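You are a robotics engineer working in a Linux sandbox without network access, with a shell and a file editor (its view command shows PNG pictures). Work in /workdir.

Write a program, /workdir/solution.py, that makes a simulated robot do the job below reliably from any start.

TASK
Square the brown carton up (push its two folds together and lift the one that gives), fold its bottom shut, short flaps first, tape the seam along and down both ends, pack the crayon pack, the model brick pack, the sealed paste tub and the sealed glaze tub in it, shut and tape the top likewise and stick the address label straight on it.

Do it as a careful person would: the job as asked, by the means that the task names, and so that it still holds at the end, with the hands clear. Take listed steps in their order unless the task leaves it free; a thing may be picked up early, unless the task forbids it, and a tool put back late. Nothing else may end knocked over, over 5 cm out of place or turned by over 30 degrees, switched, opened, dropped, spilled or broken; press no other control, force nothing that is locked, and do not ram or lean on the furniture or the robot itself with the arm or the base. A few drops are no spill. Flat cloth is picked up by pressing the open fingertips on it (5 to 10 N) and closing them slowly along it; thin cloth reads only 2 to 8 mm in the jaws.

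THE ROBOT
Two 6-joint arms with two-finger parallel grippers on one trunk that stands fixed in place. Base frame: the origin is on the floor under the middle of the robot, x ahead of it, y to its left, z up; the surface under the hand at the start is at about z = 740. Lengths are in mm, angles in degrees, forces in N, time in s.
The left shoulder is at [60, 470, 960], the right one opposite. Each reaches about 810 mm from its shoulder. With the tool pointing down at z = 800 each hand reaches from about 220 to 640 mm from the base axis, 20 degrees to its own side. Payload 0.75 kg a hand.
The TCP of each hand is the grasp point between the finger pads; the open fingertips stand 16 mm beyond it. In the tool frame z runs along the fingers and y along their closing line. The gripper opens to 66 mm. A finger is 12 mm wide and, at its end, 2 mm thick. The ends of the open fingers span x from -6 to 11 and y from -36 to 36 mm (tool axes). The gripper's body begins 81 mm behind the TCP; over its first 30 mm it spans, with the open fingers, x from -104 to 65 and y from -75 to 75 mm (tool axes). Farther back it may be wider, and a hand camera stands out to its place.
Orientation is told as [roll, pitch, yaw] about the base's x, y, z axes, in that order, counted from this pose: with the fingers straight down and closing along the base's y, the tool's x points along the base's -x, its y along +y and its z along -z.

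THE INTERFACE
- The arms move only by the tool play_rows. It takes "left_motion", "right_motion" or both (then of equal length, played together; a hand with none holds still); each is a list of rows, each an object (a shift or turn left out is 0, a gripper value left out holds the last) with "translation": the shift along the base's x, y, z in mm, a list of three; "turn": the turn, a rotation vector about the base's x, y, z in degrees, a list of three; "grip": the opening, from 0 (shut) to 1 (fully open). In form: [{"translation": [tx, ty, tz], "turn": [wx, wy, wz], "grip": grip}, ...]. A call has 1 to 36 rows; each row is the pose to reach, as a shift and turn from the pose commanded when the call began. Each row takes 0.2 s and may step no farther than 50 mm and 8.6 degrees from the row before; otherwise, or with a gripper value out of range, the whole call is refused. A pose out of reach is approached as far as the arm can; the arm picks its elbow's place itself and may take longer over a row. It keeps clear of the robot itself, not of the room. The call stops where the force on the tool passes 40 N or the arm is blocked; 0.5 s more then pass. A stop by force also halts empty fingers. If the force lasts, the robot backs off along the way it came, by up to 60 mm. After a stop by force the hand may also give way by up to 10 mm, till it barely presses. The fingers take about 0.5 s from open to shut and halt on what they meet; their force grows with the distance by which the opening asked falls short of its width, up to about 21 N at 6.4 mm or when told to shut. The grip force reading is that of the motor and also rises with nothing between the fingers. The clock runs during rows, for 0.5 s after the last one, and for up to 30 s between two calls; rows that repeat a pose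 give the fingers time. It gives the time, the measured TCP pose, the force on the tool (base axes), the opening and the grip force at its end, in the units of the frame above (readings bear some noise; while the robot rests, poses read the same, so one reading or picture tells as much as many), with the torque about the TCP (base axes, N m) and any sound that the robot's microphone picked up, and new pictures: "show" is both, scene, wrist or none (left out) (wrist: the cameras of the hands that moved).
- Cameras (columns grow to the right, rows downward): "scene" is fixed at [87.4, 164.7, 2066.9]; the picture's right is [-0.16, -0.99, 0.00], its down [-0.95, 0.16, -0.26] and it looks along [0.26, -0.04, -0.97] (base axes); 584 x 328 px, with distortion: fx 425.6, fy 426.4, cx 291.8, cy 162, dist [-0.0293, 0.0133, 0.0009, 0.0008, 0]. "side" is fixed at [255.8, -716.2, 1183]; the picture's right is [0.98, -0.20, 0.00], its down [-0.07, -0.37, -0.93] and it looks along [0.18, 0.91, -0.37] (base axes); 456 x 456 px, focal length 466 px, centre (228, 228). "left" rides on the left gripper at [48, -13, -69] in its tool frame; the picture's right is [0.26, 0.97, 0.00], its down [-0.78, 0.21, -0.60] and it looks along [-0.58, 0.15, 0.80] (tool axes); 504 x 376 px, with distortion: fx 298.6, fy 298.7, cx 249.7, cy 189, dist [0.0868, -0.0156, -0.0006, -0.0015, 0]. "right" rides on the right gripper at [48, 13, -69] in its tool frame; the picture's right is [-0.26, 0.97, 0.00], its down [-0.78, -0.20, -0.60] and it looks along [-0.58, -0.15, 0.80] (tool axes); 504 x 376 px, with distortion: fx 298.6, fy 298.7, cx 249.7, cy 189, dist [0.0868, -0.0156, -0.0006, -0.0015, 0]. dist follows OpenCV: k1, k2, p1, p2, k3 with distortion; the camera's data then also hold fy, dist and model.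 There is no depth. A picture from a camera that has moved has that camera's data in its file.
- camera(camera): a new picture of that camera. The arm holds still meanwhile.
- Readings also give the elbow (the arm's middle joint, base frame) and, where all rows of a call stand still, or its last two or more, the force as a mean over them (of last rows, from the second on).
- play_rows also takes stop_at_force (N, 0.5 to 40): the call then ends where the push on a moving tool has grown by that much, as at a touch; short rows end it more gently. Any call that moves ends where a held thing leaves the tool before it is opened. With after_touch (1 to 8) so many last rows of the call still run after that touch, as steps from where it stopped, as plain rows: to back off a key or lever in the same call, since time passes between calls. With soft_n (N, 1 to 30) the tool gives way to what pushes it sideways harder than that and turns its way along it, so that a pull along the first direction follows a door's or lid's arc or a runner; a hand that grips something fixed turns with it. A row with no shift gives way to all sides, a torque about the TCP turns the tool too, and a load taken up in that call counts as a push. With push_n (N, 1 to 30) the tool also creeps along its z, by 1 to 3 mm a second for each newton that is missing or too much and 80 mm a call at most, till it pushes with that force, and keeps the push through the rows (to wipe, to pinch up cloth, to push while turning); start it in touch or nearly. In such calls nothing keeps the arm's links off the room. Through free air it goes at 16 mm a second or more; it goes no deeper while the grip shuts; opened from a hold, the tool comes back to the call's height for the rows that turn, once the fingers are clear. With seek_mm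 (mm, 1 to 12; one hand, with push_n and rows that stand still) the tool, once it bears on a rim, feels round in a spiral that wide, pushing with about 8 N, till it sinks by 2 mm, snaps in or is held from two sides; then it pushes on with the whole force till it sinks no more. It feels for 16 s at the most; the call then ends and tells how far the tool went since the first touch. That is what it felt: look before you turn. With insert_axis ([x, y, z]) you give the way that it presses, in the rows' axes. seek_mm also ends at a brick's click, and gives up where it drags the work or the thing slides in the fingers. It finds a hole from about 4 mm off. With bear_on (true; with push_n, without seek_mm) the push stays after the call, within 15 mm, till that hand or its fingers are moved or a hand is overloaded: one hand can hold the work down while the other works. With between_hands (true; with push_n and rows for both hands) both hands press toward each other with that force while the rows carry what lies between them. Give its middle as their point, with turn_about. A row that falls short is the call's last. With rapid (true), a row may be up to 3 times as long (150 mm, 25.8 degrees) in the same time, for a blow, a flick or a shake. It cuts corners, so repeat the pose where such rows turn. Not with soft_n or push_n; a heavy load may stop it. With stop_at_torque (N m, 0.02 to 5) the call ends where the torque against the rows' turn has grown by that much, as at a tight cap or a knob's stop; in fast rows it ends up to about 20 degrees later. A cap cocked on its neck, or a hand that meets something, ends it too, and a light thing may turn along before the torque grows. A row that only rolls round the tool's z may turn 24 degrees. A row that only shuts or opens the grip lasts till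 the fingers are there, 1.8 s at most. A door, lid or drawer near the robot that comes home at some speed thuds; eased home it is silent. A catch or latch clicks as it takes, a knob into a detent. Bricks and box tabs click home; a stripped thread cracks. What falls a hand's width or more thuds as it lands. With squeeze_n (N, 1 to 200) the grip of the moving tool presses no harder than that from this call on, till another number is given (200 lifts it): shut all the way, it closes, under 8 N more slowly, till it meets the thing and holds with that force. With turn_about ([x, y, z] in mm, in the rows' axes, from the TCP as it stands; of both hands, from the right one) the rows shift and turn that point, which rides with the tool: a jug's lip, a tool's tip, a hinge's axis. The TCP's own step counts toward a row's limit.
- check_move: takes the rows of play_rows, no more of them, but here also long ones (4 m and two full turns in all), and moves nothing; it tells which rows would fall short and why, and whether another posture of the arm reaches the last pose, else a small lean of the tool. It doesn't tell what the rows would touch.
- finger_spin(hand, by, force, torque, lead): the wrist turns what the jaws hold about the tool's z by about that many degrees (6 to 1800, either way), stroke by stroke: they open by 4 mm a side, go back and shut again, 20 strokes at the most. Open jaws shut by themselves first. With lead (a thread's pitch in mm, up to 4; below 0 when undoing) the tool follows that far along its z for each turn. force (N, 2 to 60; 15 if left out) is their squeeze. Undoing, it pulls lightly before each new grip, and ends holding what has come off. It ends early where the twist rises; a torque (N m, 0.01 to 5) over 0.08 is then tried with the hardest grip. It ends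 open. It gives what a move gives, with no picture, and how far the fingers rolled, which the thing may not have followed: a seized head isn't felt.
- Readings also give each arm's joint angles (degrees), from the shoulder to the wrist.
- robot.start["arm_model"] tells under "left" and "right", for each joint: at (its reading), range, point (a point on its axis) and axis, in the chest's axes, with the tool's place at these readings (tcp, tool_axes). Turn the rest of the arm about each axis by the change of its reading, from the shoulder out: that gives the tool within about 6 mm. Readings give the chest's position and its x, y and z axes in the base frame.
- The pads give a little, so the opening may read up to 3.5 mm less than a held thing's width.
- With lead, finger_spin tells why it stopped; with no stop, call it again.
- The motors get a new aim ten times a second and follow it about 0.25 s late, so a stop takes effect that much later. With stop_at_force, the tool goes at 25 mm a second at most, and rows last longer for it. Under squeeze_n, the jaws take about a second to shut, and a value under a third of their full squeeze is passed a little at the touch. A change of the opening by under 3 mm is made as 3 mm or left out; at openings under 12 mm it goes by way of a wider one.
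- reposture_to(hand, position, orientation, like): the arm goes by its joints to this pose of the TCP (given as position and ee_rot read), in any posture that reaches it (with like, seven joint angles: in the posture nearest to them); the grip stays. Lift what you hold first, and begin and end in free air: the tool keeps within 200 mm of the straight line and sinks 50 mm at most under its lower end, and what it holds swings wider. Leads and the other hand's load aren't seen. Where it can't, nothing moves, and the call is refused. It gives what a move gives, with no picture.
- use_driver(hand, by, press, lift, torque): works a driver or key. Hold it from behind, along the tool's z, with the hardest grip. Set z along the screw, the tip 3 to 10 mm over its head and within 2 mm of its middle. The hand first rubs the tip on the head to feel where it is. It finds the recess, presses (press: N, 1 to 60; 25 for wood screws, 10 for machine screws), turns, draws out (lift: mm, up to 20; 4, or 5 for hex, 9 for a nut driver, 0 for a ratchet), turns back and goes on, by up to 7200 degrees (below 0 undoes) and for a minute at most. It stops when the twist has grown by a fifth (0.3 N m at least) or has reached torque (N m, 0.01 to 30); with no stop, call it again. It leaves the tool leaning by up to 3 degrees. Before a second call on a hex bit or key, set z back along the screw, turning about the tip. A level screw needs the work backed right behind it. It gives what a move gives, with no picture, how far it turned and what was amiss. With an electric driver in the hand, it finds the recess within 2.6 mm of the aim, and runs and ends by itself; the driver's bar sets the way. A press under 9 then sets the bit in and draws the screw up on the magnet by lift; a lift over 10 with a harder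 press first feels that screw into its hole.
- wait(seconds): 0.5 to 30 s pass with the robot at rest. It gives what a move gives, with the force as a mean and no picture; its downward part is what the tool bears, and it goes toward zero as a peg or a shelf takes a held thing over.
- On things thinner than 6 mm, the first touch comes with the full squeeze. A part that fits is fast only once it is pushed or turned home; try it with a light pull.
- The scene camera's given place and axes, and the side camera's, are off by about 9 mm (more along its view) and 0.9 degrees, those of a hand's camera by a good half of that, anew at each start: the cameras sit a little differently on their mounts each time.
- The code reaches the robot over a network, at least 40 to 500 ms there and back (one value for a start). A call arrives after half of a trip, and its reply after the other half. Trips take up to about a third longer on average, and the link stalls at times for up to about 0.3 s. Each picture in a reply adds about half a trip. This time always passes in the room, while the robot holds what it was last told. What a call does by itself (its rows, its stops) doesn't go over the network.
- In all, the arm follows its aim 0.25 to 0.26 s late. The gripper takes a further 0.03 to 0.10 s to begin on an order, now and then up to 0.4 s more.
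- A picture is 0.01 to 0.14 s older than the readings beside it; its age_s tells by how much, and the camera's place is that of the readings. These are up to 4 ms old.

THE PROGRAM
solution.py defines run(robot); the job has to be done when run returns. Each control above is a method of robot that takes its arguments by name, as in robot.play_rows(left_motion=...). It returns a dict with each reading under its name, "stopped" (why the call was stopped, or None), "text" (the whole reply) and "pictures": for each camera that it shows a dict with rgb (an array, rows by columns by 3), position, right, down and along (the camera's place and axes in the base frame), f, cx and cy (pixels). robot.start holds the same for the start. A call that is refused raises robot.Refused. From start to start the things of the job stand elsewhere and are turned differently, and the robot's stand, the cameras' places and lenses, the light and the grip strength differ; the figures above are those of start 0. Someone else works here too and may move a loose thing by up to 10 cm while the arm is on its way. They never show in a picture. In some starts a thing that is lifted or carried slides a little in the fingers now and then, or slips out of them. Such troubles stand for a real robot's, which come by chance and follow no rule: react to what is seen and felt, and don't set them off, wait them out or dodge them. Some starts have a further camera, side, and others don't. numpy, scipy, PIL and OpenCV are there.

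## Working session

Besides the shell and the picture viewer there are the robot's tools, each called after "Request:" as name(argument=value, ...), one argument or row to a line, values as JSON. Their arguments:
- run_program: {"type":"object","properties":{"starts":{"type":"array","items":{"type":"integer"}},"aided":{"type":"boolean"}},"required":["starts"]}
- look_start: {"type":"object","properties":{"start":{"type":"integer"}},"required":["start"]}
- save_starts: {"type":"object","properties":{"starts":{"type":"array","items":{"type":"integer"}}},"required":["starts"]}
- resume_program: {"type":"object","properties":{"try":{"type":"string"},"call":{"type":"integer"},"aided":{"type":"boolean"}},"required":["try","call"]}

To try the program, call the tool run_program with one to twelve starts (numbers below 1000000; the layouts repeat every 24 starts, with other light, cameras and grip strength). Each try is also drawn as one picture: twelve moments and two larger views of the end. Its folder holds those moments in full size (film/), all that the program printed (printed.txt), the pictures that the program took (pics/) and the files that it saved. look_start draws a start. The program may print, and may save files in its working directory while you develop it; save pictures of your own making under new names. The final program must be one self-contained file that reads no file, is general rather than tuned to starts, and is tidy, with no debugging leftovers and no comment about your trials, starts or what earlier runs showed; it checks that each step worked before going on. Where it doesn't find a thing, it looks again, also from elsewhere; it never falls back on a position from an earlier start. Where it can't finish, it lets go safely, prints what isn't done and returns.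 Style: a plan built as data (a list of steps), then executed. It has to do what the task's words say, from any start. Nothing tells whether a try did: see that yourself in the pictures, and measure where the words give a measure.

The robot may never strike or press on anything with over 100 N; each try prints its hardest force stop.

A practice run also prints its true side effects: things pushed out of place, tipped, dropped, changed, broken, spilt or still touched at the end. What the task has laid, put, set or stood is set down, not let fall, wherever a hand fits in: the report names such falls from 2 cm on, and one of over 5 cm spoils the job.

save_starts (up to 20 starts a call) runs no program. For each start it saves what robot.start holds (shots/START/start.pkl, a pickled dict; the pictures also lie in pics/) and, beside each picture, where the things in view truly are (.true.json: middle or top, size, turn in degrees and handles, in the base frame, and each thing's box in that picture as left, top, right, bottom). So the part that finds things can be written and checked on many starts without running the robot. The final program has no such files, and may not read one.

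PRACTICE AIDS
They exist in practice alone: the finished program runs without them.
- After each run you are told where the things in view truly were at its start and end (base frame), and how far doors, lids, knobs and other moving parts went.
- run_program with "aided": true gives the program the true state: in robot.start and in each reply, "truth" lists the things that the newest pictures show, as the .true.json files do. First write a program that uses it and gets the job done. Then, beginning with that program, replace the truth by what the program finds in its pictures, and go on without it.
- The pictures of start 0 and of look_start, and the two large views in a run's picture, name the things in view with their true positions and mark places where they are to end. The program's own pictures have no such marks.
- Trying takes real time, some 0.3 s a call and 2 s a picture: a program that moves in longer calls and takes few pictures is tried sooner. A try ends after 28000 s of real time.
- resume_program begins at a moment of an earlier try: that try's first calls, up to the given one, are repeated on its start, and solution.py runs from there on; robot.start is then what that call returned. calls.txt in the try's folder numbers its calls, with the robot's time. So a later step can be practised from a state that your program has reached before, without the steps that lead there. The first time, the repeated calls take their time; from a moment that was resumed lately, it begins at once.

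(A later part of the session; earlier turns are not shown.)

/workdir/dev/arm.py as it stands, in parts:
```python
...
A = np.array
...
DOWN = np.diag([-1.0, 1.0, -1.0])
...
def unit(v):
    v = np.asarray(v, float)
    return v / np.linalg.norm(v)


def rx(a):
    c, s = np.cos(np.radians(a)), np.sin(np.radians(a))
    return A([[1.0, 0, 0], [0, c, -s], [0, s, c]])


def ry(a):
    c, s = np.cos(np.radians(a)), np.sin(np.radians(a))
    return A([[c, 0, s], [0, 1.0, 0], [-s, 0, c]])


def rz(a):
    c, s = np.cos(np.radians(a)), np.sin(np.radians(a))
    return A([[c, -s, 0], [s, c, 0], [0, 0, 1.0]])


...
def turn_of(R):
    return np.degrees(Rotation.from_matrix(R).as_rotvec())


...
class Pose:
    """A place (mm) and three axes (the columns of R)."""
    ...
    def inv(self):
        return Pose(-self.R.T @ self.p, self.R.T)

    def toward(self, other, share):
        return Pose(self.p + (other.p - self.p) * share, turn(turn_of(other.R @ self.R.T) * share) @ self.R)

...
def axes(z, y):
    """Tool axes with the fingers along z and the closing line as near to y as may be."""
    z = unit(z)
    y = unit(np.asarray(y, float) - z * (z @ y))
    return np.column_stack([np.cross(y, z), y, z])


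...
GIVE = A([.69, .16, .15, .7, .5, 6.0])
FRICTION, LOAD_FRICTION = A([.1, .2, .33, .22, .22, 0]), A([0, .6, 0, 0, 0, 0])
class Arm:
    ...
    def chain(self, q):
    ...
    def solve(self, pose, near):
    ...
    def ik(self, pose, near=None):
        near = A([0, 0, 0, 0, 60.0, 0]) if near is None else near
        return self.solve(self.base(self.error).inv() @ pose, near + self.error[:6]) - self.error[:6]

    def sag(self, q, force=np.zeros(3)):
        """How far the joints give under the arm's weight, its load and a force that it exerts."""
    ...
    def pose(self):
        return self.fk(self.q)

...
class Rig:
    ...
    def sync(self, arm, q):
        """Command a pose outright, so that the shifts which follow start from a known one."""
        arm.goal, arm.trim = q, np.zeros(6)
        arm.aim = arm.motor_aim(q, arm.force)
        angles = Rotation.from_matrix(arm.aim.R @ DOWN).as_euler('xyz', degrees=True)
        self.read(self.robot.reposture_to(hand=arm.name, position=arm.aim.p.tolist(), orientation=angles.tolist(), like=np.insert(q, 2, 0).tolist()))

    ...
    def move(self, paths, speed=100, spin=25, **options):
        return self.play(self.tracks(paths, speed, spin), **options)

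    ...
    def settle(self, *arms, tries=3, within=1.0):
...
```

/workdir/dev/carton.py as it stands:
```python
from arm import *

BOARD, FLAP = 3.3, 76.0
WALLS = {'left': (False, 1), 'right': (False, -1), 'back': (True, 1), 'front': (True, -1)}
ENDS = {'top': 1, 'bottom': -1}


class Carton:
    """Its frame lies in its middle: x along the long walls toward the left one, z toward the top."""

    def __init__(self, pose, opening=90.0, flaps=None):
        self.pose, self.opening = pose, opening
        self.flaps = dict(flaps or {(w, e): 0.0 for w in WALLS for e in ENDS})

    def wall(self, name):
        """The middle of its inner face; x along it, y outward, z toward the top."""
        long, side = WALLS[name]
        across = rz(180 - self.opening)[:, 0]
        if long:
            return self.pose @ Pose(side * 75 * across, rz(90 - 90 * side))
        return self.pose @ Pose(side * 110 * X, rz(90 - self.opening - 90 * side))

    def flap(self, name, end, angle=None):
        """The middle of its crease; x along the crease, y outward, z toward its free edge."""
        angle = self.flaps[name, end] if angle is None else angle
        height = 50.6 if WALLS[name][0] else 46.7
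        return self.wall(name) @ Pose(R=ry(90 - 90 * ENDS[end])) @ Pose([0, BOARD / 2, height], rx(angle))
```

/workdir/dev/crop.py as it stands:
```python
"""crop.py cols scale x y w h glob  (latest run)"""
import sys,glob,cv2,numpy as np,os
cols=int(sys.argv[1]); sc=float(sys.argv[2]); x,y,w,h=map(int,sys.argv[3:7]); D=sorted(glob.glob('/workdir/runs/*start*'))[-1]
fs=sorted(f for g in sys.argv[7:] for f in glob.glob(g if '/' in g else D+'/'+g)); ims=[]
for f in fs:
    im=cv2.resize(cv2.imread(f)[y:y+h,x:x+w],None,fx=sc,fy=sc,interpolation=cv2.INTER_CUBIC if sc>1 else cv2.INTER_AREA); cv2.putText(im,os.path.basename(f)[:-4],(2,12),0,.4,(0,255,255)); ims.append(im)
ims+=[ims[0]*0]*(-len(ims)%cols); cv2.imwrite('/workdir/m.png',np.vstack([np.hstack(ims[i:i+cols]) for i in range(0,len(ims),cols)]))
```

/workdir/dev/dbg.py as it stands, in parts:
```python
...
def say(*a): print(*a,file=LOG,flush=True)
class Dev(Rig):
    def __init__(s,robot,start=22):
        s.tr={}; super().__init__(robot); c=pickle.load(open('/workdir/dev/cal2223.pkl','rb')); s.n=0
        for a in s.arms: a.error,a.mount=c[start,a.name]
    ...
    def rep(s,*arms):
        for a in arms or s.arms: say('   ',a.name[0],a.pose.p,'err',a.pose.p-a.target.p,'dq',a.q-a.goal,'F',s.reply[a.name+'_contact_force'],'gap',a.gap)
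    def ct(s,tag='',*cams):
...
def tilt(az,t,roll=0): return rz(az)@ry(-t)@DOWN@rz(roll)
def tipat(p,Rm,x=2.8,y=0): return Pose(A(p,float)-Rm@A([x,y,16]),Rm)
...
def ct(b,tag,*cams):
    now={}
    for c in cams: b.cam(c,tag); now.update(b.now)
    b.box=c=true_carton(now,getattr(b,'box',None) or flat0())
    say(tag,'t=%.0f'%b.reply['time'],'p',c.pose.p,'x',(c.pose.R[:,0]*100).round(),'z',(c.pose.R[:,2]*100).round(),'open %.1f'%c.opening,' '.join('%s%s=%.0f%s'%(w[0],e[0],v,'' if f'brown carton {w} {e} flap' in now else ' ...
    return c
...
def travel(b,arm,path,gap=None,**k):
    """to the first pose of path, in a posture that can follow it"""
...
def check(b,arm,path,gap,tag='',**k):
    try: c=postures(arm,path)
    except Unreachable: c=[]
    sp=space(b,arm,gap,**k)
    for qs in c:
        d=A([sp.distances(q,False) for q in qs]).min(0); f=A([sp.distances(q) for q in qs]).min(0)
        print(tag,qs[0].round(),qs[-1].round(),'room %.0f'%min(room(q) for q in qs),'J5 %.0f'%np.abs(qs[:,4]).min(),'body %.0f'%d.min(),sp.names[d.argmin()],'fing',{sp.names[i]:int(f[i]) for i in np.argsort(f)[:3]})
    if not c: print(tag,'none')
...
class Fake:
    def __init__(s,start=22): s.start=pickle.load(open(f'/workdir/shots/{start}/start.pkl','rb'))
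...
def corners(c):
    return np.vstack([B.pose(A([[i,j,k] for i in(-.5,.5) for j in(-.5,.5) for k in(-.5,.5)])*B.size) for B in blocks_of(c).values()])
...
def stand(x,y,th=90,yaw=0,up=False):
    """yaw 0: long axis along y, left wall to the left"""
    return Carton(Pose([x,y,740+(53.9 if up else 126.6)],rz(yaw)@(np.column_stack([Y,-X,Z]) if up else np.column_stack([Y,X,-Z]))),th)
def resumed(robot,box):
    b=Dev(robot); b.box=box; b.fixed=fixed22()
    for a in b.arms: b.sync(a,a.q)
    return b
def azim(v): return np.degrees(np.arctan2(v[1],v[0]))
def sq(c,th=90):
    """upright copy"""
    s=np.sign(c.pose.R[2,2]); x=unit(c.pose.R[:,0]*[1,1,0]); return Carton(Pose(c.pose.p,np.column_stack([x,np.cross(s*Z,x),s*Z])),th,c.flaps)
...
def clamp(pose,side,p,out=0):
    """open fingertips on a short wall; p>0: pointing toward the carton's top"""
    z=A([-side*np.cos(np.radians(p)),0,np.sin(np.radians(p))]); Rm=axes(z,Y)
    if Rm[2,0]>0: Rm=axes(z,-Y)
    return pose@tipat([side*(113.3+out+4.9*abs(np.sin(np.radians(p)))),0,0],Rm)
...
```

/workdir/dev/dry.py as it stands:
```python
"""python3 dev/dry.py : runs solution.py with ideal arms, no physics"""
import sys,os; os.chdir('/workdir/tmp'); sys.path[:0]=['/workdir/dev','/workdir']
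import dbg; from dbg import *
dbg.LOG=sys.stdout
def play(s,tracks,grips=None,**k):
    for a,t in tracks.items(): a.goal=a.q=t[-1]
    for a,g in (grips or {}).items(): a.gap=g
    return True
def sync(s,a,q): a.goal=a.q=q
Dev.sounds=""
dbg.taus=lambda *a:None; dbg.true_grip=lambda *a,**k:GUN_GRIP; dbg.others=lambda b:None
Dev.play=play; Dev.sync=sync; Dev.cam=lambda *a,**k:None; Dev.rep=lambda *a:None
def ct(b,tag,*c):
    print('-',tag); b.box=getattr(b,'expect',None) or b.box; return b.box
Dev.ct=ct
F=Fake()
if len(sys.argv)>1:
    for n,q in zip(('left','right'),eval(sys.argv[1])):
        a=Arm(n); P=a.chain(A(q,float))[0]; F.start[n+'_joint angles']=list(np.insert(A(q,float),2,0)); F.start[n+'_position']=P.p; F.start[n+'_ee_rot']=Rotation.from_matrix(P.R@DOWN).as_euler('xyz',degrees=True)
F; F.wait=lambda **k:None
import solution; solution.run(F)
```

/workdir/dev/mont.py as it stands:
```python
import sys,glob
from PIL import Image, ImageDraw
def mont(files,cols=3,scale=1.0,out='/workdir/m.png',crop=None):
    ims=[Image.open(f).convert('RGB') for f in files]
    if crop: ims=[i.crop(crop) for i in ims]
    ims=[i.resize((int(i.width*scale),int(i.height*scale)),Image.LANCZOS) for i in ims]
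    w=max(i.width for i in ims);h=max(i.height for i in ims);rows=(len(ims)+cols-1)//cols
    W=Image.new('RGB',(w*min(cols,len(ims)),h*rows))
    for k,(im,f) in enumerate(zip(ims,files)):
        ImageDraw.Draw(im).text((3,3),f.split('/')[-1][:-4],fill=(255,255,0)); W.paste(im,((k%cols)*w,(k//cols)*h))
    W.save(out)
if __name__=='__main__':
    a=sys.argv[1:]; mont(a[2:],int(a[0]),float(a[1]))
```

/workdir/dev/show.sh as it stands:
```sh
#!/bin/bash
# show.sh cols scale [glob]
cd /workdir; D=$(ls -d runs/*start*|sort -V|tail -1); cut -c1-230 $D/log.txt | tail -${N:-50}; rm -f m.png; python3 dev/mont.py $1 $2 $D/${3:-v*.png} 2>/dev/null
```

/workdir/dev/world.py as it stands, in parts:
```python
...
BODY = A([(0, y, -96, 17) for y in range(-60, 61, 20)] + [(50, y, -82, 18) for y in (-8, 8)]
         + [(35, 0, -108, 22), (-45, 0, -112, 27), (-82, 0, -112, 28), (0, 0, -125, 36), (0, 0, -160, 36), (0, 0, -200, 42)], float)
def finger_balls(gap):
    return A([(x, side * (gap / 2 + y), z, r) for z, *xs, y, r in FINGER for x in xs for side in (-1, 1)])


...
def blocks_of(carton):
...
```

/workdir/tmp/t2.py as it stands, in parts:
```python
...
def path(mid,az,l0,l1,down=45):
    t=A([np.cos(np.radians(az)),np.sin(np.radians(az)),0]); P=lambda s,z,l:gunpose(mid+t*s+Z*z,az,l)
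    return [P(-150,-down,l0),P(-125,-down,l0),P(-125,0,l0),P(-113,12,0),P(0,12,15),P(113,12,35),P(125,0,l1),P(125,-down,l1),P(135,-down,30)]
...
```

```bash
cd /workdir; cat runs/052*/log.txt | cut -c1-150 | sed 's/lt=.*//'; python3 dev/crop.py 4 1 60 130 260 260 'v*up*side.png'
```

```text
start t=609 p [ 422.2 -120.6  866.5] x [-33.  94.   0.] z [  -0.    0. -100.] open 92.4 
    l [379.4   4.  865.4] err [ 0.6  1.  -6.6] dq [-0.2  0.8 -0.   0.4  0.3 -0.3] F [-3.0, 7.1, -2.4] gap 60.0
    r [ 464.7 -243.7  872.7] err [-0.9  0.5  0.7] dq [ 0.1 -0.2  0.2 -0.  -0.1  0.2] F [-1.3, -8.4, -1.1] gap 59.8
    l [378.1   3.9 887.1] err [-0.7  0.9 -4.9] dq [-0.1  0.5  0.2  0.3  0.5  0.2] F [-5.6, 9.4, -0.4] gap 60.0
    r [ 464.8 -243.7  893.7] err [-0.8  0.5  1.7] dq [ 0.1 -0.3  0.1 -0.2 -0.   0.2] F [-3.6, -6.9, -0.6] gap 59.8
up30_9 t=620 p [ 419.6 -119.9  866.4] x [-29.  96.  -0.] z [  -0.   -0. -100.] open 92.4 
start t=624 p [ 419.5 -118.9  866.4] x [-30.  95.  -0.] z [  -0.   -0. -100.] open 92.4 
    l [379.3   7.1 872.6] err [-1.1  1.   0.6] dq [ 0.1 -0.4  0.2 -0.6 -0.6  1.2] F [-6.1, 16.7, -1.8] gap 60.0
    r [ 457.7 -242.8  874.2] err [-1.   1.1  2.2] dq [ 0.2 -0.3 -0.  -0.1  0.2  0.4] F [3.3, -15.8, -1.0] gap 59.8
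    l [380.5   6.4 898.4] err [0.2 0.2 6.4] dq [ 0.  -0.8  0.1 -0.3 -0.2  0.8] F [-5.2, 15.2, -0.5] gap 60.0
    r [ 458.4 -243.7  895.2] err [-0.2  0.2  3.2] dq [ 0.1 -0.3 -0.3 -0.3  0.4  0.6] F [7.8, -14.3, -2.1] gap 59.8
up30_18 t=634 p [ 417.7 -118.5  866.7] x [-27.  96.   0.] z [  -0.    0. -100.] open 92.4 
start t=638 p [ 417.3 -116.5  866.4] x [-27.  96.  -0.] z [  -0.   -0. -100.] open 92.4 
    l [381.    8.1 863. ] err [-1.  -1.3 -4.9] dq [ 0.2  0.7 -0.2  0.5  0.2 -0.3] F [-1.8, 5.7, -1.6] gap 60.0
    r [ 454.5 -244.6  873. ] err [ 2.  -2.2  5.2] dq [-0.4 -0.8  0.3  0.4 -0.  -1.2] F [-0.2, -9.6, 18.8] gap 60.0
    l [381.1   9.6 879.3] err [-0.9  0.2 -8.5] dq [ 0.1  0.9 -0.1  0.2 -0.2 -0. ] F [-1.3, 4.9, -4.2] gap 60.0
    r [ 448.2 -243.5  876.1] err [ -4.3  -1.  -11.8] dq [-0.1  1.4  0.6 -0.   0.  -0.5] F [-1.0, -7.8, -0.2] gap 59.8
up15_9 t=650 p [ 415.1 -115.9  875.1] x [-23.  97.   6.] z [  -3.    5. -100.] open 92.4 
start t=654 p [ 418.  -114.   866.4] x [-23.  97.  -0.] z [  -0.   -0. -100.] open 92.4 
!! STOP stopped in row 4 (right hand): the force on the tool passed its limit at 40 N (the readings are from after the stop); the commanded pose is no
!! STOP stopped in row 3 (right hand): the force on the tool passed its limit at 54 N (the readings are from after the stop); the commanded pose is no
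!! STOP stopped in row 17 (right hand): the force on the tool passed its limit at 45 N (the readings are from after the stop); the commanded pose is n
    l [379.8   6.3 865.8] err [ 0.1  0.  -0.1] dq [-0.  0. -0. -0.  0.  0.] F [-0.4, -0.7, -0.9] gap 60.0
    r [ 460.8 -248.6  890.1] err [-0.  0.  0.] dq [-0.  0. -0.  0.  0.  0.] F [0.4, 0.5, -1.1] gap 59.8
    l [388.2  12.3 885.5] err [ 0.6 -0.2 -0.4] dq [ 0.   0.1 -0.1  0.1 -0.1  0.1] F [1.8, -0.8, -2.3] gap 60.0
    r [ 452.1 -244.5  889.5] err [ 3.7 -3.8  3.7] dq [-0.6 -0.4 -0.2  0.1  0.1 -0.4] F [0.6, -1.1, 1.2] gap 59.8
up8_9 t=669 p [ 415.6 -117.9  866.4] x [-23.  97.  -0.] z [  -0.   -0. -100.] open 92.4 
```

View /workdir/m.png

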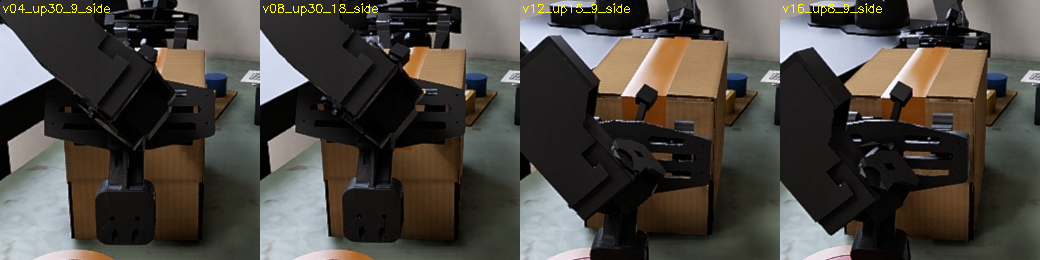

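```bash
cd /workdir
cat > solution.py <<'E'
import sys; sys.path.insert(0,'/workdir/dev')
from dbg import *
def run(robot):
    b=resumed(robot,stand(422,-120,90,19)); L,R=b.arms; e='bottom'; b.box.flaps.update({('left',e):88,('right',e):88,('back',e):90,('front',e):90}); S=((L,1),(R,-1))
    def C(c,s,p,out,dz=0):
        F=c.wall('left' if s>0 else 'right'); P=Pose(c.pose.p+Z*dz,np.column_stack([s*F.R[:,1],np.cross(Z,s*F.R[:,1]),Z]))
        return clamp(P,s,-p,out)
    first=True
    for p,f in((45,9),(30,9),(20,9),(10,9),(3,9),(3,4)):
        c=sq(b.ct('start','scene','side'),b.box.opening)
        if first:
            for a,s in S: b.check(a,[C(c,s,k,0) for k in(45,3)],60,a.name); b.travel(a,[C(c,s,p,25),C(c,s,3,0)],gap=60)
        first=False
        b.move({a:C(c,s,p,10) for a,s in S}); b.move({a:C(c,s,p,3) for a,s in S}); b.settle(L,R)
        b.move({a:C(c,s,p,0) for a,s in S},speed=10,forces={a:-s*f*c.pose.R[:,0] for a,s in S}); z0=[a.pose.p[2] for a in b.arms]
        b.move({a:C(c,s,p,0,20) for a,s in S},speed=20); say('   hands up',A([a.pose.p[2] for a in b.arms])-z0,'sep %.1f'%np.linalg.norm(L.pose.p-R.pose.p)); b.ct('up%d_%d'%(p,f),'scene','side')
        b.robot.wait(seconds=3); b.ct('wait','scene')
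        b.move({a:C(c,s,p,0) for a,s in S},speed=20); b.move({a:C(c,s,p,10) for a,s in S},speed=20,forces={L:0*Z,R:0*Z})
E
python3 dev/dry.py "[[43,19,95,23,51,-71],[10,4,132,1,34,-164]]" | grep -v '^-\|^ *$\|off\|hands' | cut -c1-150
```

```text
left [ 50.  29.  96.  48.  23. -65.] [  47.   41.  110.  149.   65. -168.] room 7 J5 21 body 47 board fing {'left': 0, ('left', 'bottom'): 19, ('front
left [  50.   29.   96. -132.  -15.  115.] [ 47.  41. 110. -31. -57.  12.] room 29 J5 13 body 47 board fing {'left': 0, ('left', 'bottom'): 19, ('fron
  travel l 2 [  49.   25.  102. -124.  -15.  106.] [ 47.  41. 110. -31. -57.  12.] clear 26 left
right [  11.   31.   92.   51.   71. -116.] [   3.   50.   88.   81.   97. -137.] room 20 J5 71 body 10 gun fing {'right': 0, 'gun': 9, ('right', 'bot
right [  11.   31.   92. -129.  -72.   64.] [  3.  50.  88. -99. -98.  43.] room 7 J5 72 body 10 gun fing {'right': 0, 'gun': 9, ('right', 'bottom'): 
  travel r 2 [   8.   32.   91.   50.   74. -118.] [   3.   50.   88.   81.   97. -137.] clear 26 right
```

Request:
resume_program(
  try="052_start22",
  call=379,
  aided=true,
)

```text
start 22: the program ran to its end; ended at 708 s after 99 calls; force stops 0; side effects: none; picture: runs/053_start22/film.png
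truly, at the start (base frame, mm): crayon pack middle [305.0, 290.0, 758.0], turned -90.0 degrees; brown carton inside top [350.0, -10.0, 818.0], turned -90.0 degrees; model brick pack middle [395.0, 200.0, 765.0], turned -90.0 degrees; sealed paste tub middle [395.0, 310.0, 768.0], turned -90.0 degrees; sealed glaze tub middle [305.0, 182.0, 767.0], turned -90.0 degrees; address label middle [529.0, 245.0, 815.0], turned -90.0 degrees; label feeder middle [555.0, 245.0, 777.0], turned -90.0 degrees; brown carton left bottom flap middle [310.0, 25.0, 748.0], turned to 0.0 degrees (shut 90.0, open 0.0); brown carton front bottom flap middle [306.0, -10.0, 742.0], turned to 0.0 degrees (shut 90.0, open 0.0); brown carton left wall middle [395.0, 25.0, 748.0], turned to 2.0 degrees (shut 90.0, open 0.0); order parts board middle [350.0, 250.0, 744.0], turned -90.0 degrees; brown carton back wall middle [395.0, -160.0, 751.0], turned to 178.0 degrees (shut 90.0, open 0.0); brown carton back bottom flap middle [306.0, -160.0, 751.0], turned to 0.0 degrees (shut 90.0, open 0.0); brown carton left top flap middle [480.0, 25.0, 748.0], turned to 0.0 degrees (shut 90.0, open 0.0); brown carton front top flap middle [484.0, -10.0, 742.0], turned to 0.0 degrees (shut 90.0, open 0.0); brown carton right bottom flap middle [310.0, -195.0, 744.0], turned to -0.0 degrees (shut 90.0, open 0.0)
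truly, at the end (base frame, mm): brown carton middle [344.0, -138.0, 866.0], turned -68.0 degrees; crayon pack middle [305.0, 290.0, 758.0], turned -90.0 degrees; brown carton inside top [415.0, -110.0, 911.0], turned -68.0 degrees; model brick pack middle [395.0, 200.0, 765.0], turned -90.0 degrees; sealed paste tub middle [395.0, 310.0, 768.0], turned -90.0 degrees; sealed glaze tub middle [305.0, 182.0, 767.0], turned -90.0 degrees; address label middle [529.0, 245.0, 815.0], turned -90.0 degrees; brown carton left wall middle [373.0, -3.0, 866.0], turned to 92.4 degrees (shut 90.0, open 0.0); brown carton right wall middle [456.0, -211.0, 866.0], turned to 92.4 degrees (shut 90.0, open 0.0); brown carton right bottom flap middle [440.0, -176.0, 911.0], turned to 93.3 degrees (shut 90.0, open 0.0); brown carton left bottom flap middle [389.0, -38.0, 913.0], turned to 89.8 degrees (shut 90.0, open 0.0); brown carton left top flap middle [373.0, -3.0, 782.0], turned to 0.3 degrees (shut 90.0, open 0.0); brown carton right top flap middle [455.0, -211.0, 782.0], turned to -0.0 degrees (shut 90.0, open 0.0); brown carton back bottom flap middle [449.0, -90.0, 917.0], turned to 89.8 degrees (shut 90.0, open 0.0); brown carton front bottom flap middle [380.0, -124.0, 917.0], turned to 90.1 degrees (shut 90.0, open 0.0); brown carton back wall middle [484.0, -76.0, 866.0], turned to 87.6 degrees (shut 90.0, open 0.0)
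truly, parts that move: brown carton left bottom flap turns from 90 (shut) to 0 (open) degrees: 0 at the start, 0 to 90 on the way, 89.8 at the end; brown carton front bottom flap turns from 90 (shut) to 0 (open) degrees: 0 at the start, 0 to 90.3 on the way, 90.1 at the end; brown carton left wall turns from 90 (shut) to 0 (open) degrees: 2 at the start, 2 to 92.4 on the way, 92.4 at the end; brown carton back wall turns from 90 (shut) to 0 (open) degrees: 178 at the start, 87.6 to 178 on the way, 87.6 at the end; brown carton back bottom flap turns from 90 (shut) to 0 (open) degrees: 0 at the start, 0 to 90.3 on the way, 89.8 at the end; brown carton left top flap turns from 90 (shut) to 0 (open) degrees: 0 at the start, 0 to 0.3 on the way, 0.3 at the end; brown carton front top flap turns from 90 (shut) to 0 (open) degrees: 0 at the start, 0 to 0.4 on the way, 0.4 at the end; brown carton right bottom flap turns from 90 (shut) to 0 (open) degrees: -0 at the start, -0 to 93.7 on the way, 93.3 at the end
left none
right [  11.   33.   88.   50.   74. -117.] [   4.   52.   83.   79.   99. -134.] room 18 J5 74 body 10 gun fing {'right': 0, 'gun': 10, ('right', 'bottom'): 19}
right [  11.   33.   88. -130.  -75.   63.] [   4.   52.   83. -101. -100.   46.] room 5 J5 75 body 10 gun fing {'right': 0, 'gun': 10, ('right', 'bottom'): 19}
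```

```bash
cd /workdir; cat runs/053*/log.txt | cut -c1-150 | sed 's/open.*//'
```

```text
start t=580 p [ 422.3 -120.6  866.4] x [-33.  94.   0.] z [  -0.    0. -100.] 
  travel l 2 [  51.   25.  103. -126.  -11.  111.] [ 49.  41. 111. -25. -57.  10.] clear 26 left
   off [ 0.   0.2 -0.2 -2.1  0.1  1.8]
  travel r 1 [   8.   34.   87.   49.   76. -118.] [   4.   52.   83.   79.   99. -134.] clear 26 right
   off [ 0.1  0.2 -0.3 -0.2  0.1 -0.2]
   hands up [22.4 20. ] sep 251.5
up45_9 t=607 p [ 423.5 -121.1  866.4] x [-33.  95.  -0.] z [  -0.   -0. -100.] 
wait t=607 p [ 423.5 -121.1  866.4] x [-33.  95.  -0.] z [  -0.   -0. -100.] 
start t=615 p [ 422.8 -119.   866.4] x [-34.  94.   0.] z [  -0.   -0. -100.] 
   hands up [23.3 19.9] sep 256.3
up30_9 t=626 p [ 423.1 -118.1  866.4] x [-34.  94.   0.] z [  -0.    0. -100.] 
wait t=626 p [ 423.1 -118.1  866.4] x [-34.  94.   0.] z [  -0.    0. -100.] 
start t=634 p [ 422.8 -116.2  866.4] x [-35.  94.  -0.] z [   0.   -0. -100.] 
   hands up [24.9 17.1] sep 257.5
up20_9 t=645 p [ 422.7 -115.1  867.1] x [-35.  94.   0.] z [  -0.    0. -100.] 
wait t=645 p [ 422.9 -115.2  867.3] x [-35.  94.   1.] z [  -0.    1. -100.] 
start t=652 p [ 422.2 -114.3  866.4] x [-36.  93.  -0.] z [  -0.   -0. -100.] 
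   hands up [16.6 20.2] sep 258.6
up10_9 t=663 p [ 419.7 -112.6  885.6] x [-36.  93.  -3.] z [   1.   -3. -100.] 
wait t=663 p [ 419.7 -112.5  885.4] x [-36.  93.  -3.] z [   1.   -3. -100.] 
start t=671 p [ 418.6 -112.   866.4] x [-37.  93.  -0.] z [  -0.   -0. -100.] 
   hands up [27.5 13.9] sep 258.2
up3_9 t=682 p [ 418.8 -114.   887.3] x [-36.  93.   6.] z [  -3.    5. -100.] 
wait t=682 p [ 419.  -113.8  887.6] x [-36.  93.   6.] z [  -3.    5. -100.] 
start t=690 p [ 416.6 -111.   866.4] x [-36.  93.   0.] z [  -0.   -0. -100.] 
   hands up [18.3 18.4] sep 259.1
up3_4 t=700 p [ 414.6 -107.9  885.3] x [-37.  93.  -0.] z [   1.    0. -100.] 
wait t=700 p [ 414.6 -107.8  885.5] x [-37.  93.  -0.] z [   1.    0. -100.] 
```

```bash
cd /workdir
cat >> dev/dbg.py <<'E'
def tumble(b,goal,at,f=7,gap=50,p=9):
    """two-hand carry to goal (a pose); at = (y,z) of the hold in the carton"""
    L,R=b.arms; c=b.box; S=((L,1),(R,-1)); d=unit((c.pose.R[2]+goal.R[2])*[0,1,1])
    def hand(P,s,out=0):
        Rm=axes(-s*X*np.cos(np.radians(p))-d*np.sin(np.radians(p)),np.cross(d,X))
        if Rm[:,0]@d>0: Rm=Rm@rz(180)
        return P@tipat([s*(113.3+out),*at],Rm,7.7)
    mid=Pose([0,*at]); poses=[c.pose,c.pose+[0,0,8]]
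    for u in np.linspace(0,1,9)[1:]:
        P=(c.pose@mid).toward(goal@mid,u)@mid.inv(); poses.append(P+[0,0,max(0,750-corners(Carton(P,90,c.flaps))[:,2].min())])
    poses.append(goal+[0,0,-1])
    path={a:[hand(P,s) for P in poses] for a,s in S}
    for a,s in S: b.check(a,path[a],gap,a.name,skip=list(blocks_of(c)))
    for a,s in S: b.travel(a,[hand(c.pose,s,25)]+path[a],gap=gap)
    b.move({a:hand(c.pose,s,3) for a,s in S}); b.settle(L,R)
    b.move({a:path[a][0] for a,s in S},speed=20,forces={a:-s*f*c.pose.R[:,0] for a,s in S})
    b.move({a:path[a][1:-1] for a,s in S},speed=60,forces={a:-s*f*goal.R[:,0] for a,s in S})
    b.box=Carton(poses[-2],90,c.flaps); k=b.ct('air','scene','side'); say('     off',k.pose.p-poses[-2].p,turn_of(k.pose.R@poses[-2].R.T)); b.rep()
    b.move({a:path[a][-1] for a,s in S},speed=25); b.move({a:hand(goal,s,25) for a,s in S},speed=30,forces={L:0*Z,R:0*Z})
    b.box=Carton(goal,90,c.flaps); return b.ct('tumbled','scene','side')
def flip(b,goal):
    c=sq(b.box); half=Pose(c.pose.p,c.pose.R@rx(90)); az=(azim(c.pose.R[:,0])+azim(goal.pose.R[:,0]))/2
    half=Pose([*(c.pose.p+goal.pose.p)[:2]/2,740+78.3],rz(az-azim(c.pose.R[:,0]))@half.R); up=np.sign(half.R[2,1])
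    b.box=c; tumble(b,half,(35*up,0)); tumble(b,goal.pose,(35*up,40))
def spread(b,walls,e='top',peak=-110):
    L,R=b.arms; c=sq(b.box); az=azim(c.pose.R[:,0]); t=c.pose.R[:,0]; co=lambda a:np.cos(np.radians(a))
    if walls=='long':
        far,near=('back','front') if c.pose.R[0,1]>0 else ('front','back'); W={R:far,L:near}
        F=lambda ang,inn=0,r=62:{a:tipat(c.flap(W[a],e,ang)([0,-4.5-inn,r])+t*s*15,tilt(z,30,0)) for a,z,s in((R,az,-1),(L,az+180,1))}; gap=0
    else:
        W={L:'left',R:'right'}; gap=50
        F=lambda ang,inn=0,r=62:{a:tipat(c.flap(W[a],e,ang)([0,-3-inn,r]),tilt(z,12+max(0,-ang-40)*.2,180)) for a,z in((R,az),(L,az+180))}
    angs=list(range(-15,peak,-15))+[peak]
    for a in(R,L): b.check(a,[F(k)[a] for k in[0]+angs],gap,walls,skip=[(W[a],e)])
    for a in(R,L): b.travel(a,[F(0,12,100)[a]]+[F(k)[a] for k in angs],gap=gap)
    b.move(F(0,12)); b.settle(L,R)
    for k in angs:
        b.move(F(k),speed=40,forces={a:c.flap(W[a],e,k).R[:,1]*6 for a in W})
        if k%30==0 or k==peak: b.ct('sp%d'%k,'scene','side')
    b.robot.wait(seconds=3); b.move({a:a.target+[0,0,30] for a in W},speed=40,forces={L:0*Z,R:0*Z}); b.move({a:a.target+[0,0,90] for a in W})
    for w in W.values(): b.box.flaps[w,e]=peak*.6
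    return b.ct('spread','scene','side')
E
cat > solution.py <<'E'
import sys; sys.path.insert(0,'/workdir/dev')
from dbg import *
def run(robot):
    b=resumed(robot,stand(422,-120,90,19)); L,R=b.arms; e='bottom'; b.box.flaps.update({('left',e):88,('right',e):88,('back',e):90,('front',e):90})
    b.ct('start','scene','side'); flip(b,stand(410,-60,90,5,True))
E
python3 dev/dry.py "[[43,19,95,23,51,-71],[10,4,132,1,34,-164]]" | grep -v '^-\|^ *$\|off\|hands' | cut -c1-150
```

```text
left [ 56.  37. 115. -13. -53. -41.] [ 37.  43. 106. -59. -60.  71.] room 27 J5 41 body 24 board fing {'board': 23, 'bench': 54, 'feeder': 59}
right [  2.  41. 106. -98. -91. -10.] [  7.  48.  92. -98. -92.  87.] room 12 J5 91 body 23 gun fing {'gun': 22, 'table': 69, 'bench': 118}
  travel l 2 [ 55.  35. 121. -14. -56. -41.] [ 37.  43. 106. -59. -60.  71.] clear 24 left
  travel r 2 [  -2.   42.  104. -101.  -93.   -9.] [  7.  48.  92. -98. -92.  87.] clear 24 right
left [ 49.  38. 120. -29. -59. -36.] [ 28.  50.  94. -75. -66.  79.] room 20 J5 51 body -1 feeder fing {'feeder': -1, 'board': 2, 'table': 50}
right [  6.  39. 117. -88. -84. -18.] [ 10.  51.  93. -90. -86.  85.] room 19 J5 84 body 14 gun fing {'gun': 13, 'table': 50, 'bench': 116}
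  travel l 3 [ 46.  36. 124. -31. -63. -37.] [ 28.  50.  94. -75. -66.  79.] clear 24 ('left', 'top')
  travel r 2 [  2.  39. 116. -91. -86. -18.] [ 10.  51.  93. -90. -86.  85.] clear 13 gun
```

```bash
cd /workdir; sed -i 's/stand(410,-60,90,5,True)/stand(400,-85,90,8,True)/' solution.py; python3 dev/dry.py "[[43,19,95,23,51,-71],[10,4,132,1,34,-164]]" | grep -v '^-\|^ *$\|off\|hands' | cut -c1-150
```

```text
left [ 56.  37. 115. -13. -53. -41.] [ 39.  43. 106. -54. -59.  69.] room 27 J5 41 body 28 board fing {'board': 28, 'bench': 54, 'table': 69}
right [  2.  41. 106. -98. -91. -10.] [   6.   49.   92. -100.  -94.   87.] room 11 J5 91 body 16 gun fing {'gun': 16, 'table': 69, 'bench': 118}
  travel l 2 [ 55.  35. 121. -14. -56. -41.] [ 39.  43. 106. -54. -59.  69.] clear 24 left
  travel r 2 [  -2.   42.  104. -101.  -93.   -9.] [   6.   49.   92. -100.  -94.   87.] clear 24 right
left [ 52.  38. 119. -24. -58. -38.] [ 32.  49.  97. -68. -63.  76.] room 21 J5 49 body 9 board fing {'board': 8, 'feeder': 28, 'table': 50}
right [  4.  39. 117. -91. -86. -18.] [  8.  51.  92. -95. -89.  85.] room 16 J5 86 body 11 gun fing {'gun': 10, 'table': 50, 'bench': 116}
  travel l 2 [ 50.  36. 124. -25. -61. -38.] [ 32.  49.  97. -68. -63.  76.] clear 24 ('left', 'top')
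  travel r 2 [  0.  39. 116. -94. -88. -17.] [  8.  51.  92. -95. -89.  85.] clear 13 gun
```

Request:
resume_program(
  try="053_start22",
  call=379,
  aided=true,
)

```text
start 22: the program ran to its end; ended at 651 s after 43 calls; force stops 0; side effects: none; picture: runs/054_start22/film.png
truly, at the start (base frame, mm): crayon pack middle [305.0, 290.0, 758.0], turned -90.0 degrees; brown carton inside top [350.0, -10.0, 818.0], turned -90.0 degrees; model brick pack middle [395.0, 200.0, 765.0], turned -90.0 degrees; sealed paste tub middle [395.0, 310.0, 768.0], turned -90.0 degrees; sealed glaze tub middle [305.0, 182.0, 767.0], turned -90.0 degrees; address label middle [529.0, 245.0, 815.0], turned -90.0 degrees; label feeder middle [555.0, 245.0, 777.0], turned -90.0 degrees; brown carton left bottom flap middle [310.0, 25.0, 748.0], turned to 0.0 degrees (shut 90.0, open 0.0); brown carton front bottom flap middle [306.0, -10.0, 742.0], turned to 0.0 degrees (shut 90.0, open 0.0); brown carton left wall middle [395.0, 25.0, 748.0], turned to 2.0 degrees (shut 90.0, open 0.0); order parts board middle [350.0, 250.0, 744.0], turned -90.0 degrees; brown carton back wall middle [395.0, -160.0, 751.0], turned to 178.0 degrees (shut 90.0, open 0.0); brown carton back bottom flap middle [306.0, -160.0, 751.0], turned to 0.0 degrees (shut 90.0, open 0.0); brown carton left top flap middle [480.0, 25.0, 748.0], turned to 0.0 degrees (shut 90.0, open 0.0); brown carton front top flap middle [484.0, -10.0, 742.0], turned to 0.0 degrees (shut 90.0, open 0.0); brown carton right bottom flap middle [310.0, -195.0, 744.0], turned to -0.0 degrees (shut 90.0, open 0.0)
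truly, at the end (base frame, mm): brown carton middle [470.0, -74.0, 792.0], turned -81.0 degrees; crayon pack middle [305.0, 290.0, 758.0], turned -90.0 degrees; brown carton inside top [394.0, -86.0, 748.0], turned -81.0 degrees; model brick pack middle [395.0, 200.0, 765.0], turned -90.0 degrees; sealed paste tub middle [395.0, 310.0, 768.0], turned -90.0 degrees; sealed glaze tub middle [305.0, 182.0, 767.0], turned -90.0 degrees; address label middle [529.0, 245.0, 815.0], turned -90.0 degrees; brown carton left top flap middle [376.0, 26.0, 877.0], turned to 1.4 degrees (shut 90.0, open 0.0); brown carton right top flap middle [411.0, -193.0, 877.0], turned to 0.5 degrees (shut 90.0, open 0.0); brown carton right wall middle [411.0, -194.0, 792.0], turned to 92.4 degrees (shut 90.0, open 0.0); brown carton left wall middle [375.0, 27.0, 792.0], turned to 92.4 degrees (shut 90.0, open 0.0); brown carton right bottom flap middle [407.0, -156.0, 746.0], turned to 90.8 degrees (shut 90.0, open 0.0); brown carton left bottom flap middle [380.0, -11.0, 746.0], turned to 89.9 degrees (shut 90.0, open 0.0); brown carton front top flap middle [469.0, -74.0, 881.0], turned to 0.4 degrees (shut 90.0, open 0.0); red tape gun middle [418.0, -395.0, 769.0], turned 0.0 degrees; brown carton front bottom flap middle [432.0, -80.0, 742.0], turned to 90.2 degrees (shut 90.0, open 0.0)
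truly, parts that move: brown carton left bottom flap turns from 90 (shut) to 0 (open) degrees: 0 at the start, 0 to 90 on the way, 89.9 at the end; brown carton front bottom flap turns from 90 (shut) to 0 (open) degrees: 0 at the start, 0 to 90.3 on the way, 90.2 at the end; brown carton left wall turns from 90 (shut) to 0 (open) degrees: 2 at the start, 2 to 92.4 on the way, 92.4 at the end; brown carton back wall turns from 90 (shut) to 0 (open) degrees: 178 at the start, 87.6 to 178 on the way, 87.6 at the end; brown carton back bottom flap turns from 90 (shut) to 0 (open) degrees: 0 at the start, 0 to 90.3 on the way, 90.1 at the end; brown carton left top flap turns from 90 (shut) to 0 (open) degrees: 0 at the start, 0 to 3.4 on the way, 1.4 at the end; brown carton front top flap turns from 90 (shut) to 0 (open) degrees: 0 at the start, 0 to 0.4 on the way, 0.4 at the end; brown carton right bottom flap turns from 90 (shut) to 0 (open) degrees: -0 at the start, -0 to 93.7 on the way, 90.8 at the end
left [ 57.  37. 115. -12. -53. -42.] [ 39.  43. 106. -54. -59.  69.] room 27 J5 41 body 28 board fing {'board': 28, 'bench': 53, 'table': 69}
right [  1.  41. 105. -99. -91. -10.] [   6.   49.   91. -101.  -94.   87.] room 10 J5 91 body 16 gun fing {'gun': 15, 'table': 69, 'bench': 118}
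left [ 52.  38. 120. -24. -59. -38.] [ 32.  49.  97. -68. -63.  76.] room 21 J5 49 body 9 board fing {'board': 8, 'feeder': 28, 'table': 50}
right [  5.  39. 117. -90. -86. -18.] [  8.  51.  92. -95. -89.  85.] room 16 J5 86 body 11 gun fing {'gun': 10, 'table': 50, 'bench': 116}
```

```bash
cd /workdir; dev/show.sh 5 .5 'v*_side.png' | grep -v '^ *$' | cut -c1-150 | sed 's/lt=.*//'; tail -1 runs/054*/calls.txt
```

```text
start t=580 p [ 422.3 -120.6  866.4] x [-33.  94.   0.] z [  -0.    0. -100.] open 92.4 
  travel l 2 [ 56.  35. 121. -13. -56. -42.] [ 39.  43. 106. -54. -59.  69.] clear 24 left
   off [-0.   0.  -0.2 -0.3  0.2  0.3]
  travel r 1 [  -2.   42.  103. -101.  -93.   -9.] [   6.   49.   91. -101.  -94.   87.] clear 24 right
   off [ 0.1 -0.1 -0.  -0.2 -0.   0.3]
air t=614 p [ 409.2 -101.5  827.8] x [-23.  97.  -1.] z [-97. -23.  -2.] open 92.4 
     off [-2.   1.3 -0.5] [-0.5 -1.1 -0.5]
    l [388.7  25.  869.3] err [ 0.9  1.8 -1.2] dq [-0.2  0.1  0.1 -0.  -0.2 -0.7] F [-2.4, 6.8, -2.4] gap 50.4
    r [ 447.3 -226.9  870.9] err [-1.1 -1.6  0.5] dq [-0.1 -0.1 -0.  -0.5 -0.3 -0.5] F [6.4, -7.3, -2.9] gap 49.9
tumbled t=618 p [408.1 -98.9 818.6] x [-23.  97.  -0.] z [-97. -23.  -0.] open 92.4 
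  travel l 2 [ 50.  36. 125. -25. -62. -39.] [ 32.  49.  97. -68. -63.  76.] clear 25 ('left', 'top')
   off [ 0.1 -0.3 -0.1 -0.3 -0.5 -0.1]
  travel r 2 [  1.  39. 116. -94. -87. -18.] [  8.  51.  92. -95. -89.  85.] clear 13 gun
   off [-0.1  0.  -0.1 -0.1 -0.1  0.4]
air t=646 p [401.  -85.2 798.8] x [-16.  99.   1.] z [ -6.  -2. 100.] open 92.4 
     off [ 1.  -0.2 -3.5] [ 1.3 -3.7  1.3]
    l [420.4  46.2 849.4] err [-3.5 -1.3  0. ] dq [ 0.2 -0.   0.1 -0.3 -0.3 -0.5] F [-4.1, 8.1, -1.6] gap 49.9
    r [ 463.2 -208.7  848.1] err [ 3.6 -2.9 -1.3] dq [-0.4  0.4 -0.6 -0.1 -0.  -0.6] F [3.0, -7.6, -1.2] gap 49.9
tumbled t=650 p [393.3 -83.4 792.4] x [-16.  99.   0.] z [ -0.  -0. 100.] open 92.4 
422 650.5 s camera
```

View /workdir/m.png

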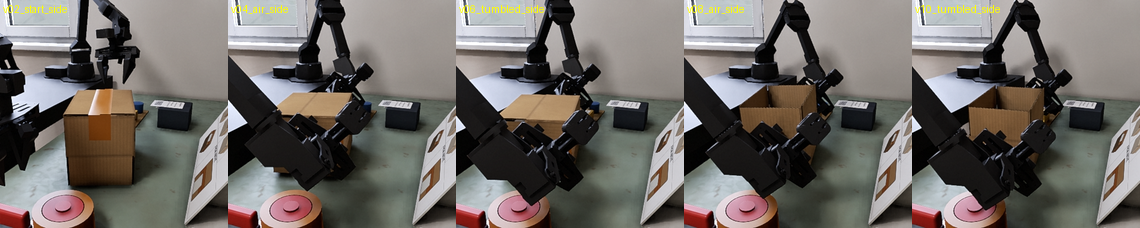

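```bash
cd /workdir
cat > dev/an_pack.py <<'E'
import sys; sys.path.insert(0,'/workdir/dev')
import os; os.chdir('/workdir/tmp')
from dbg import *
def clear(bl,T,gap):
    H=np.vstack([BODY,finger_balls(gap)]); P=T(H[:,:3]); M=A([b.pose.p for b in bl]); Ax=A([b.pose.R for b in bl]); hs=A([b.size/2 for b in bl])
    o=np.abs((P-M[:,None])@Ax)-hs[:,None]; return (np.linalg.norm(np.maximum(o,0),axis=2)+np.minimum(o.max(2),0)-H[:,3]).min()
for rl,rs in((-50,0),(-65,0),(0,-50),(-50,-50),(-65,-65)):
    c=Carton(Pose([0,0,45.1]),90)
    for w in WALLS: c.flaps[w,'top']=rl if WALLS[w][0] else rs
    bl=[v for k,v in blocks_of(c).items() if k[-1]!='bottom']
    print('long',rl,'short',rs)
    for name,w,h in(('crayon',46,7),('brick',46,20),('paste',52,24)):
        row=[]
        for s,n,yaws in {'crayon':[(-78,0,[90]),(0,45,[0]),(-50,45,[0])],'brick':[(0,45,[0]),(-30,32,[90]),(30,0,[90])],'paste':[(0,0,None),(-28,-40,None),(28,40,None),(0,40,None)]}[name]:
            best=(-99,)
            for yaw in yaws or range(0,180,15):
                for roll in(0,180):
                    for p in range(-30,31,6):
                        for off in {'crayon':(-25,0,25),'brick':(-12,0,12),'paste':(0,)}[name]:
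                            Rm=rz(yaw+roll)@ry(p)@DOWN; T=tipat(A([s,n,h+abs(p)*.08])+rz(yaw)[:,0]*off,Rm)
                            best=max(best,(round(clear(bl,T,w+8)),yaw+roll,p,off))
            row.append('%s:%s'%((s,n),best))
        print('  ',name,' '.join(row))
E
python3 dev/an_pack.py
```

```text
long -50 short 0
   crayon (-78, 0):(-12, 270, 30, 0) (0, 45):(-13, 180, 24, 0) (-50, 45):(-13, 180, -24, 25)
   brick (0, 45):(-15, 180, 18, -12) (-30, 32):(3, 270, 12, 12) (30, 0):(3, 270, 0, 12)
   paste (0, 0):(20, 315, 0, 0) (-28, -40):(15, 255, -18, 0) (28, 40):(15, 75, -18, 0) (0, 40):(23, 90, -18, 0)
long -65 short 0
   crayon (-78, 0):(-12, 270, 6, 25) (0, 45):(-9, 180, -6, 25) (-50, 45):(-9, 0, -6, 25)
   brick (0, 45):(-14, 180, -18, 12) (-30, 32):(3, 270, 12, 12) (30, 0):(3, 270, 6, 12)
   paste (0, 0):(22, 300, 0, 0) (-28, -40):(15, 255, -18, 0) (28, 40):(15, 75, -18, 0) (0, 40):(24, 90, -12, 0)
long 0 short -50
   crayon (-78, 0):(-15, 270, 6, 0) (0, 45):(-10, 180, 18, 25) (-50, 45):(-10, 180, 0, 25)
   brick (0, 45):(-10, 180, 18, 12) (-30, 32):(-6, 90, -30, 12) (30, 0):(-6, 270, -18, -12)
   paste (0, 0):(5, 330, 0, 0) (-28, -40):(1, 225, -30, 0) (28, 40):(1, 45, -30, 0) (0, 40):(1, 135, -30, 0)
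long -50 short -50
   crayon (-78, 0):(-13, 270, 30, 0) (0, 45):(-13, 180, -24, 0) (-50, 45):(-13, 180, -24, 25)
   brick (0, 45):(-15, 180, 18, 12) (-30, 32):(21, 90, -18, 12) (30, 0):(13, 270, -6, -12)
   paste (0, 0):(20, 315, 0, 0) (-28, -40):(22, 270, -18, 0) (28, 40):(22, 90, -18, 0) (0, 40):(23, 90, -18, 0)
long -65 short -65
   crayon (-78, 0):(-11, 270, 0, 25) (0, 45):(-9, 180, -6, 25) (-50, 45):(-9, 180, -6, 25)
   brick (0, 45):(-14, 180, -18, 12) (-30, 32):(23, 90, -12, 0) (30, 0):(16, 270, -6, -12)
   paste (0, 0):(22, 300, 0, 0) (-28, -40):(23, 270, -12, 0) (28, 40):(23, 90, -12, 0) (0, 40):(24, 90, -12, 0)
```

```bash
cd /workdir
cat > solution.py <<'E'
import sys; sys.path.insert(0,'/workdir/dev')
from dbg import *
def index(a,q,s):
    tool,el,wr,J=a.chain(q); piv=[a.shoulder,a.shoulder,el,wr,wr,wr]
    M=A([np.r_[np.cross(j,tool.p-p)/1000,j] for j,p in zip(J,piv)]); tau=(FRICTION+LOAD_FRICTION*np.abs(a.sag(q)))/GIVE*s
    return np.linalg.norm(np.linalg.solve(M,tau)[:3])
def run(robot):
    b=Dev.__new__(Dev); b.tr={}; Rig.__init__(b,robot); L,R=b.arms; b.note=lambda *a:None
    P=lambda r,z=900:Pose([60+r,470,z-200+200],DOWN)
    b.sync(L,L.ik(P(480,860)))
    for r in (520,545,565,580,592):
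        for sp in (20,100):
            o=[]
            for tag,dr,dz in(('out',0,0),('up',0,50),('down',0,0),('in',-25,0),('out',0,0),('upin',-25,40)):
                q0=L.goal; T=P(r+dr,860+dz-(r-520)*.5); ok=b.move({L:T},speed=sp); q1=L.ik(T); s=np.clip((q1-q0)/.2,-1,1)
                o.append('%s%s %.0f'%(tag,'' if ok else '!STOP',max(index(L,q,s) for q in(q0,q1))))
                if not ok: b.move({L:T},speed=20)
            say(r,sp,'J3 %.0f'%L.ik(P(r,860-(r-520)*.5))[2],' | '.join(o))
E
```

```text
(no output)
```

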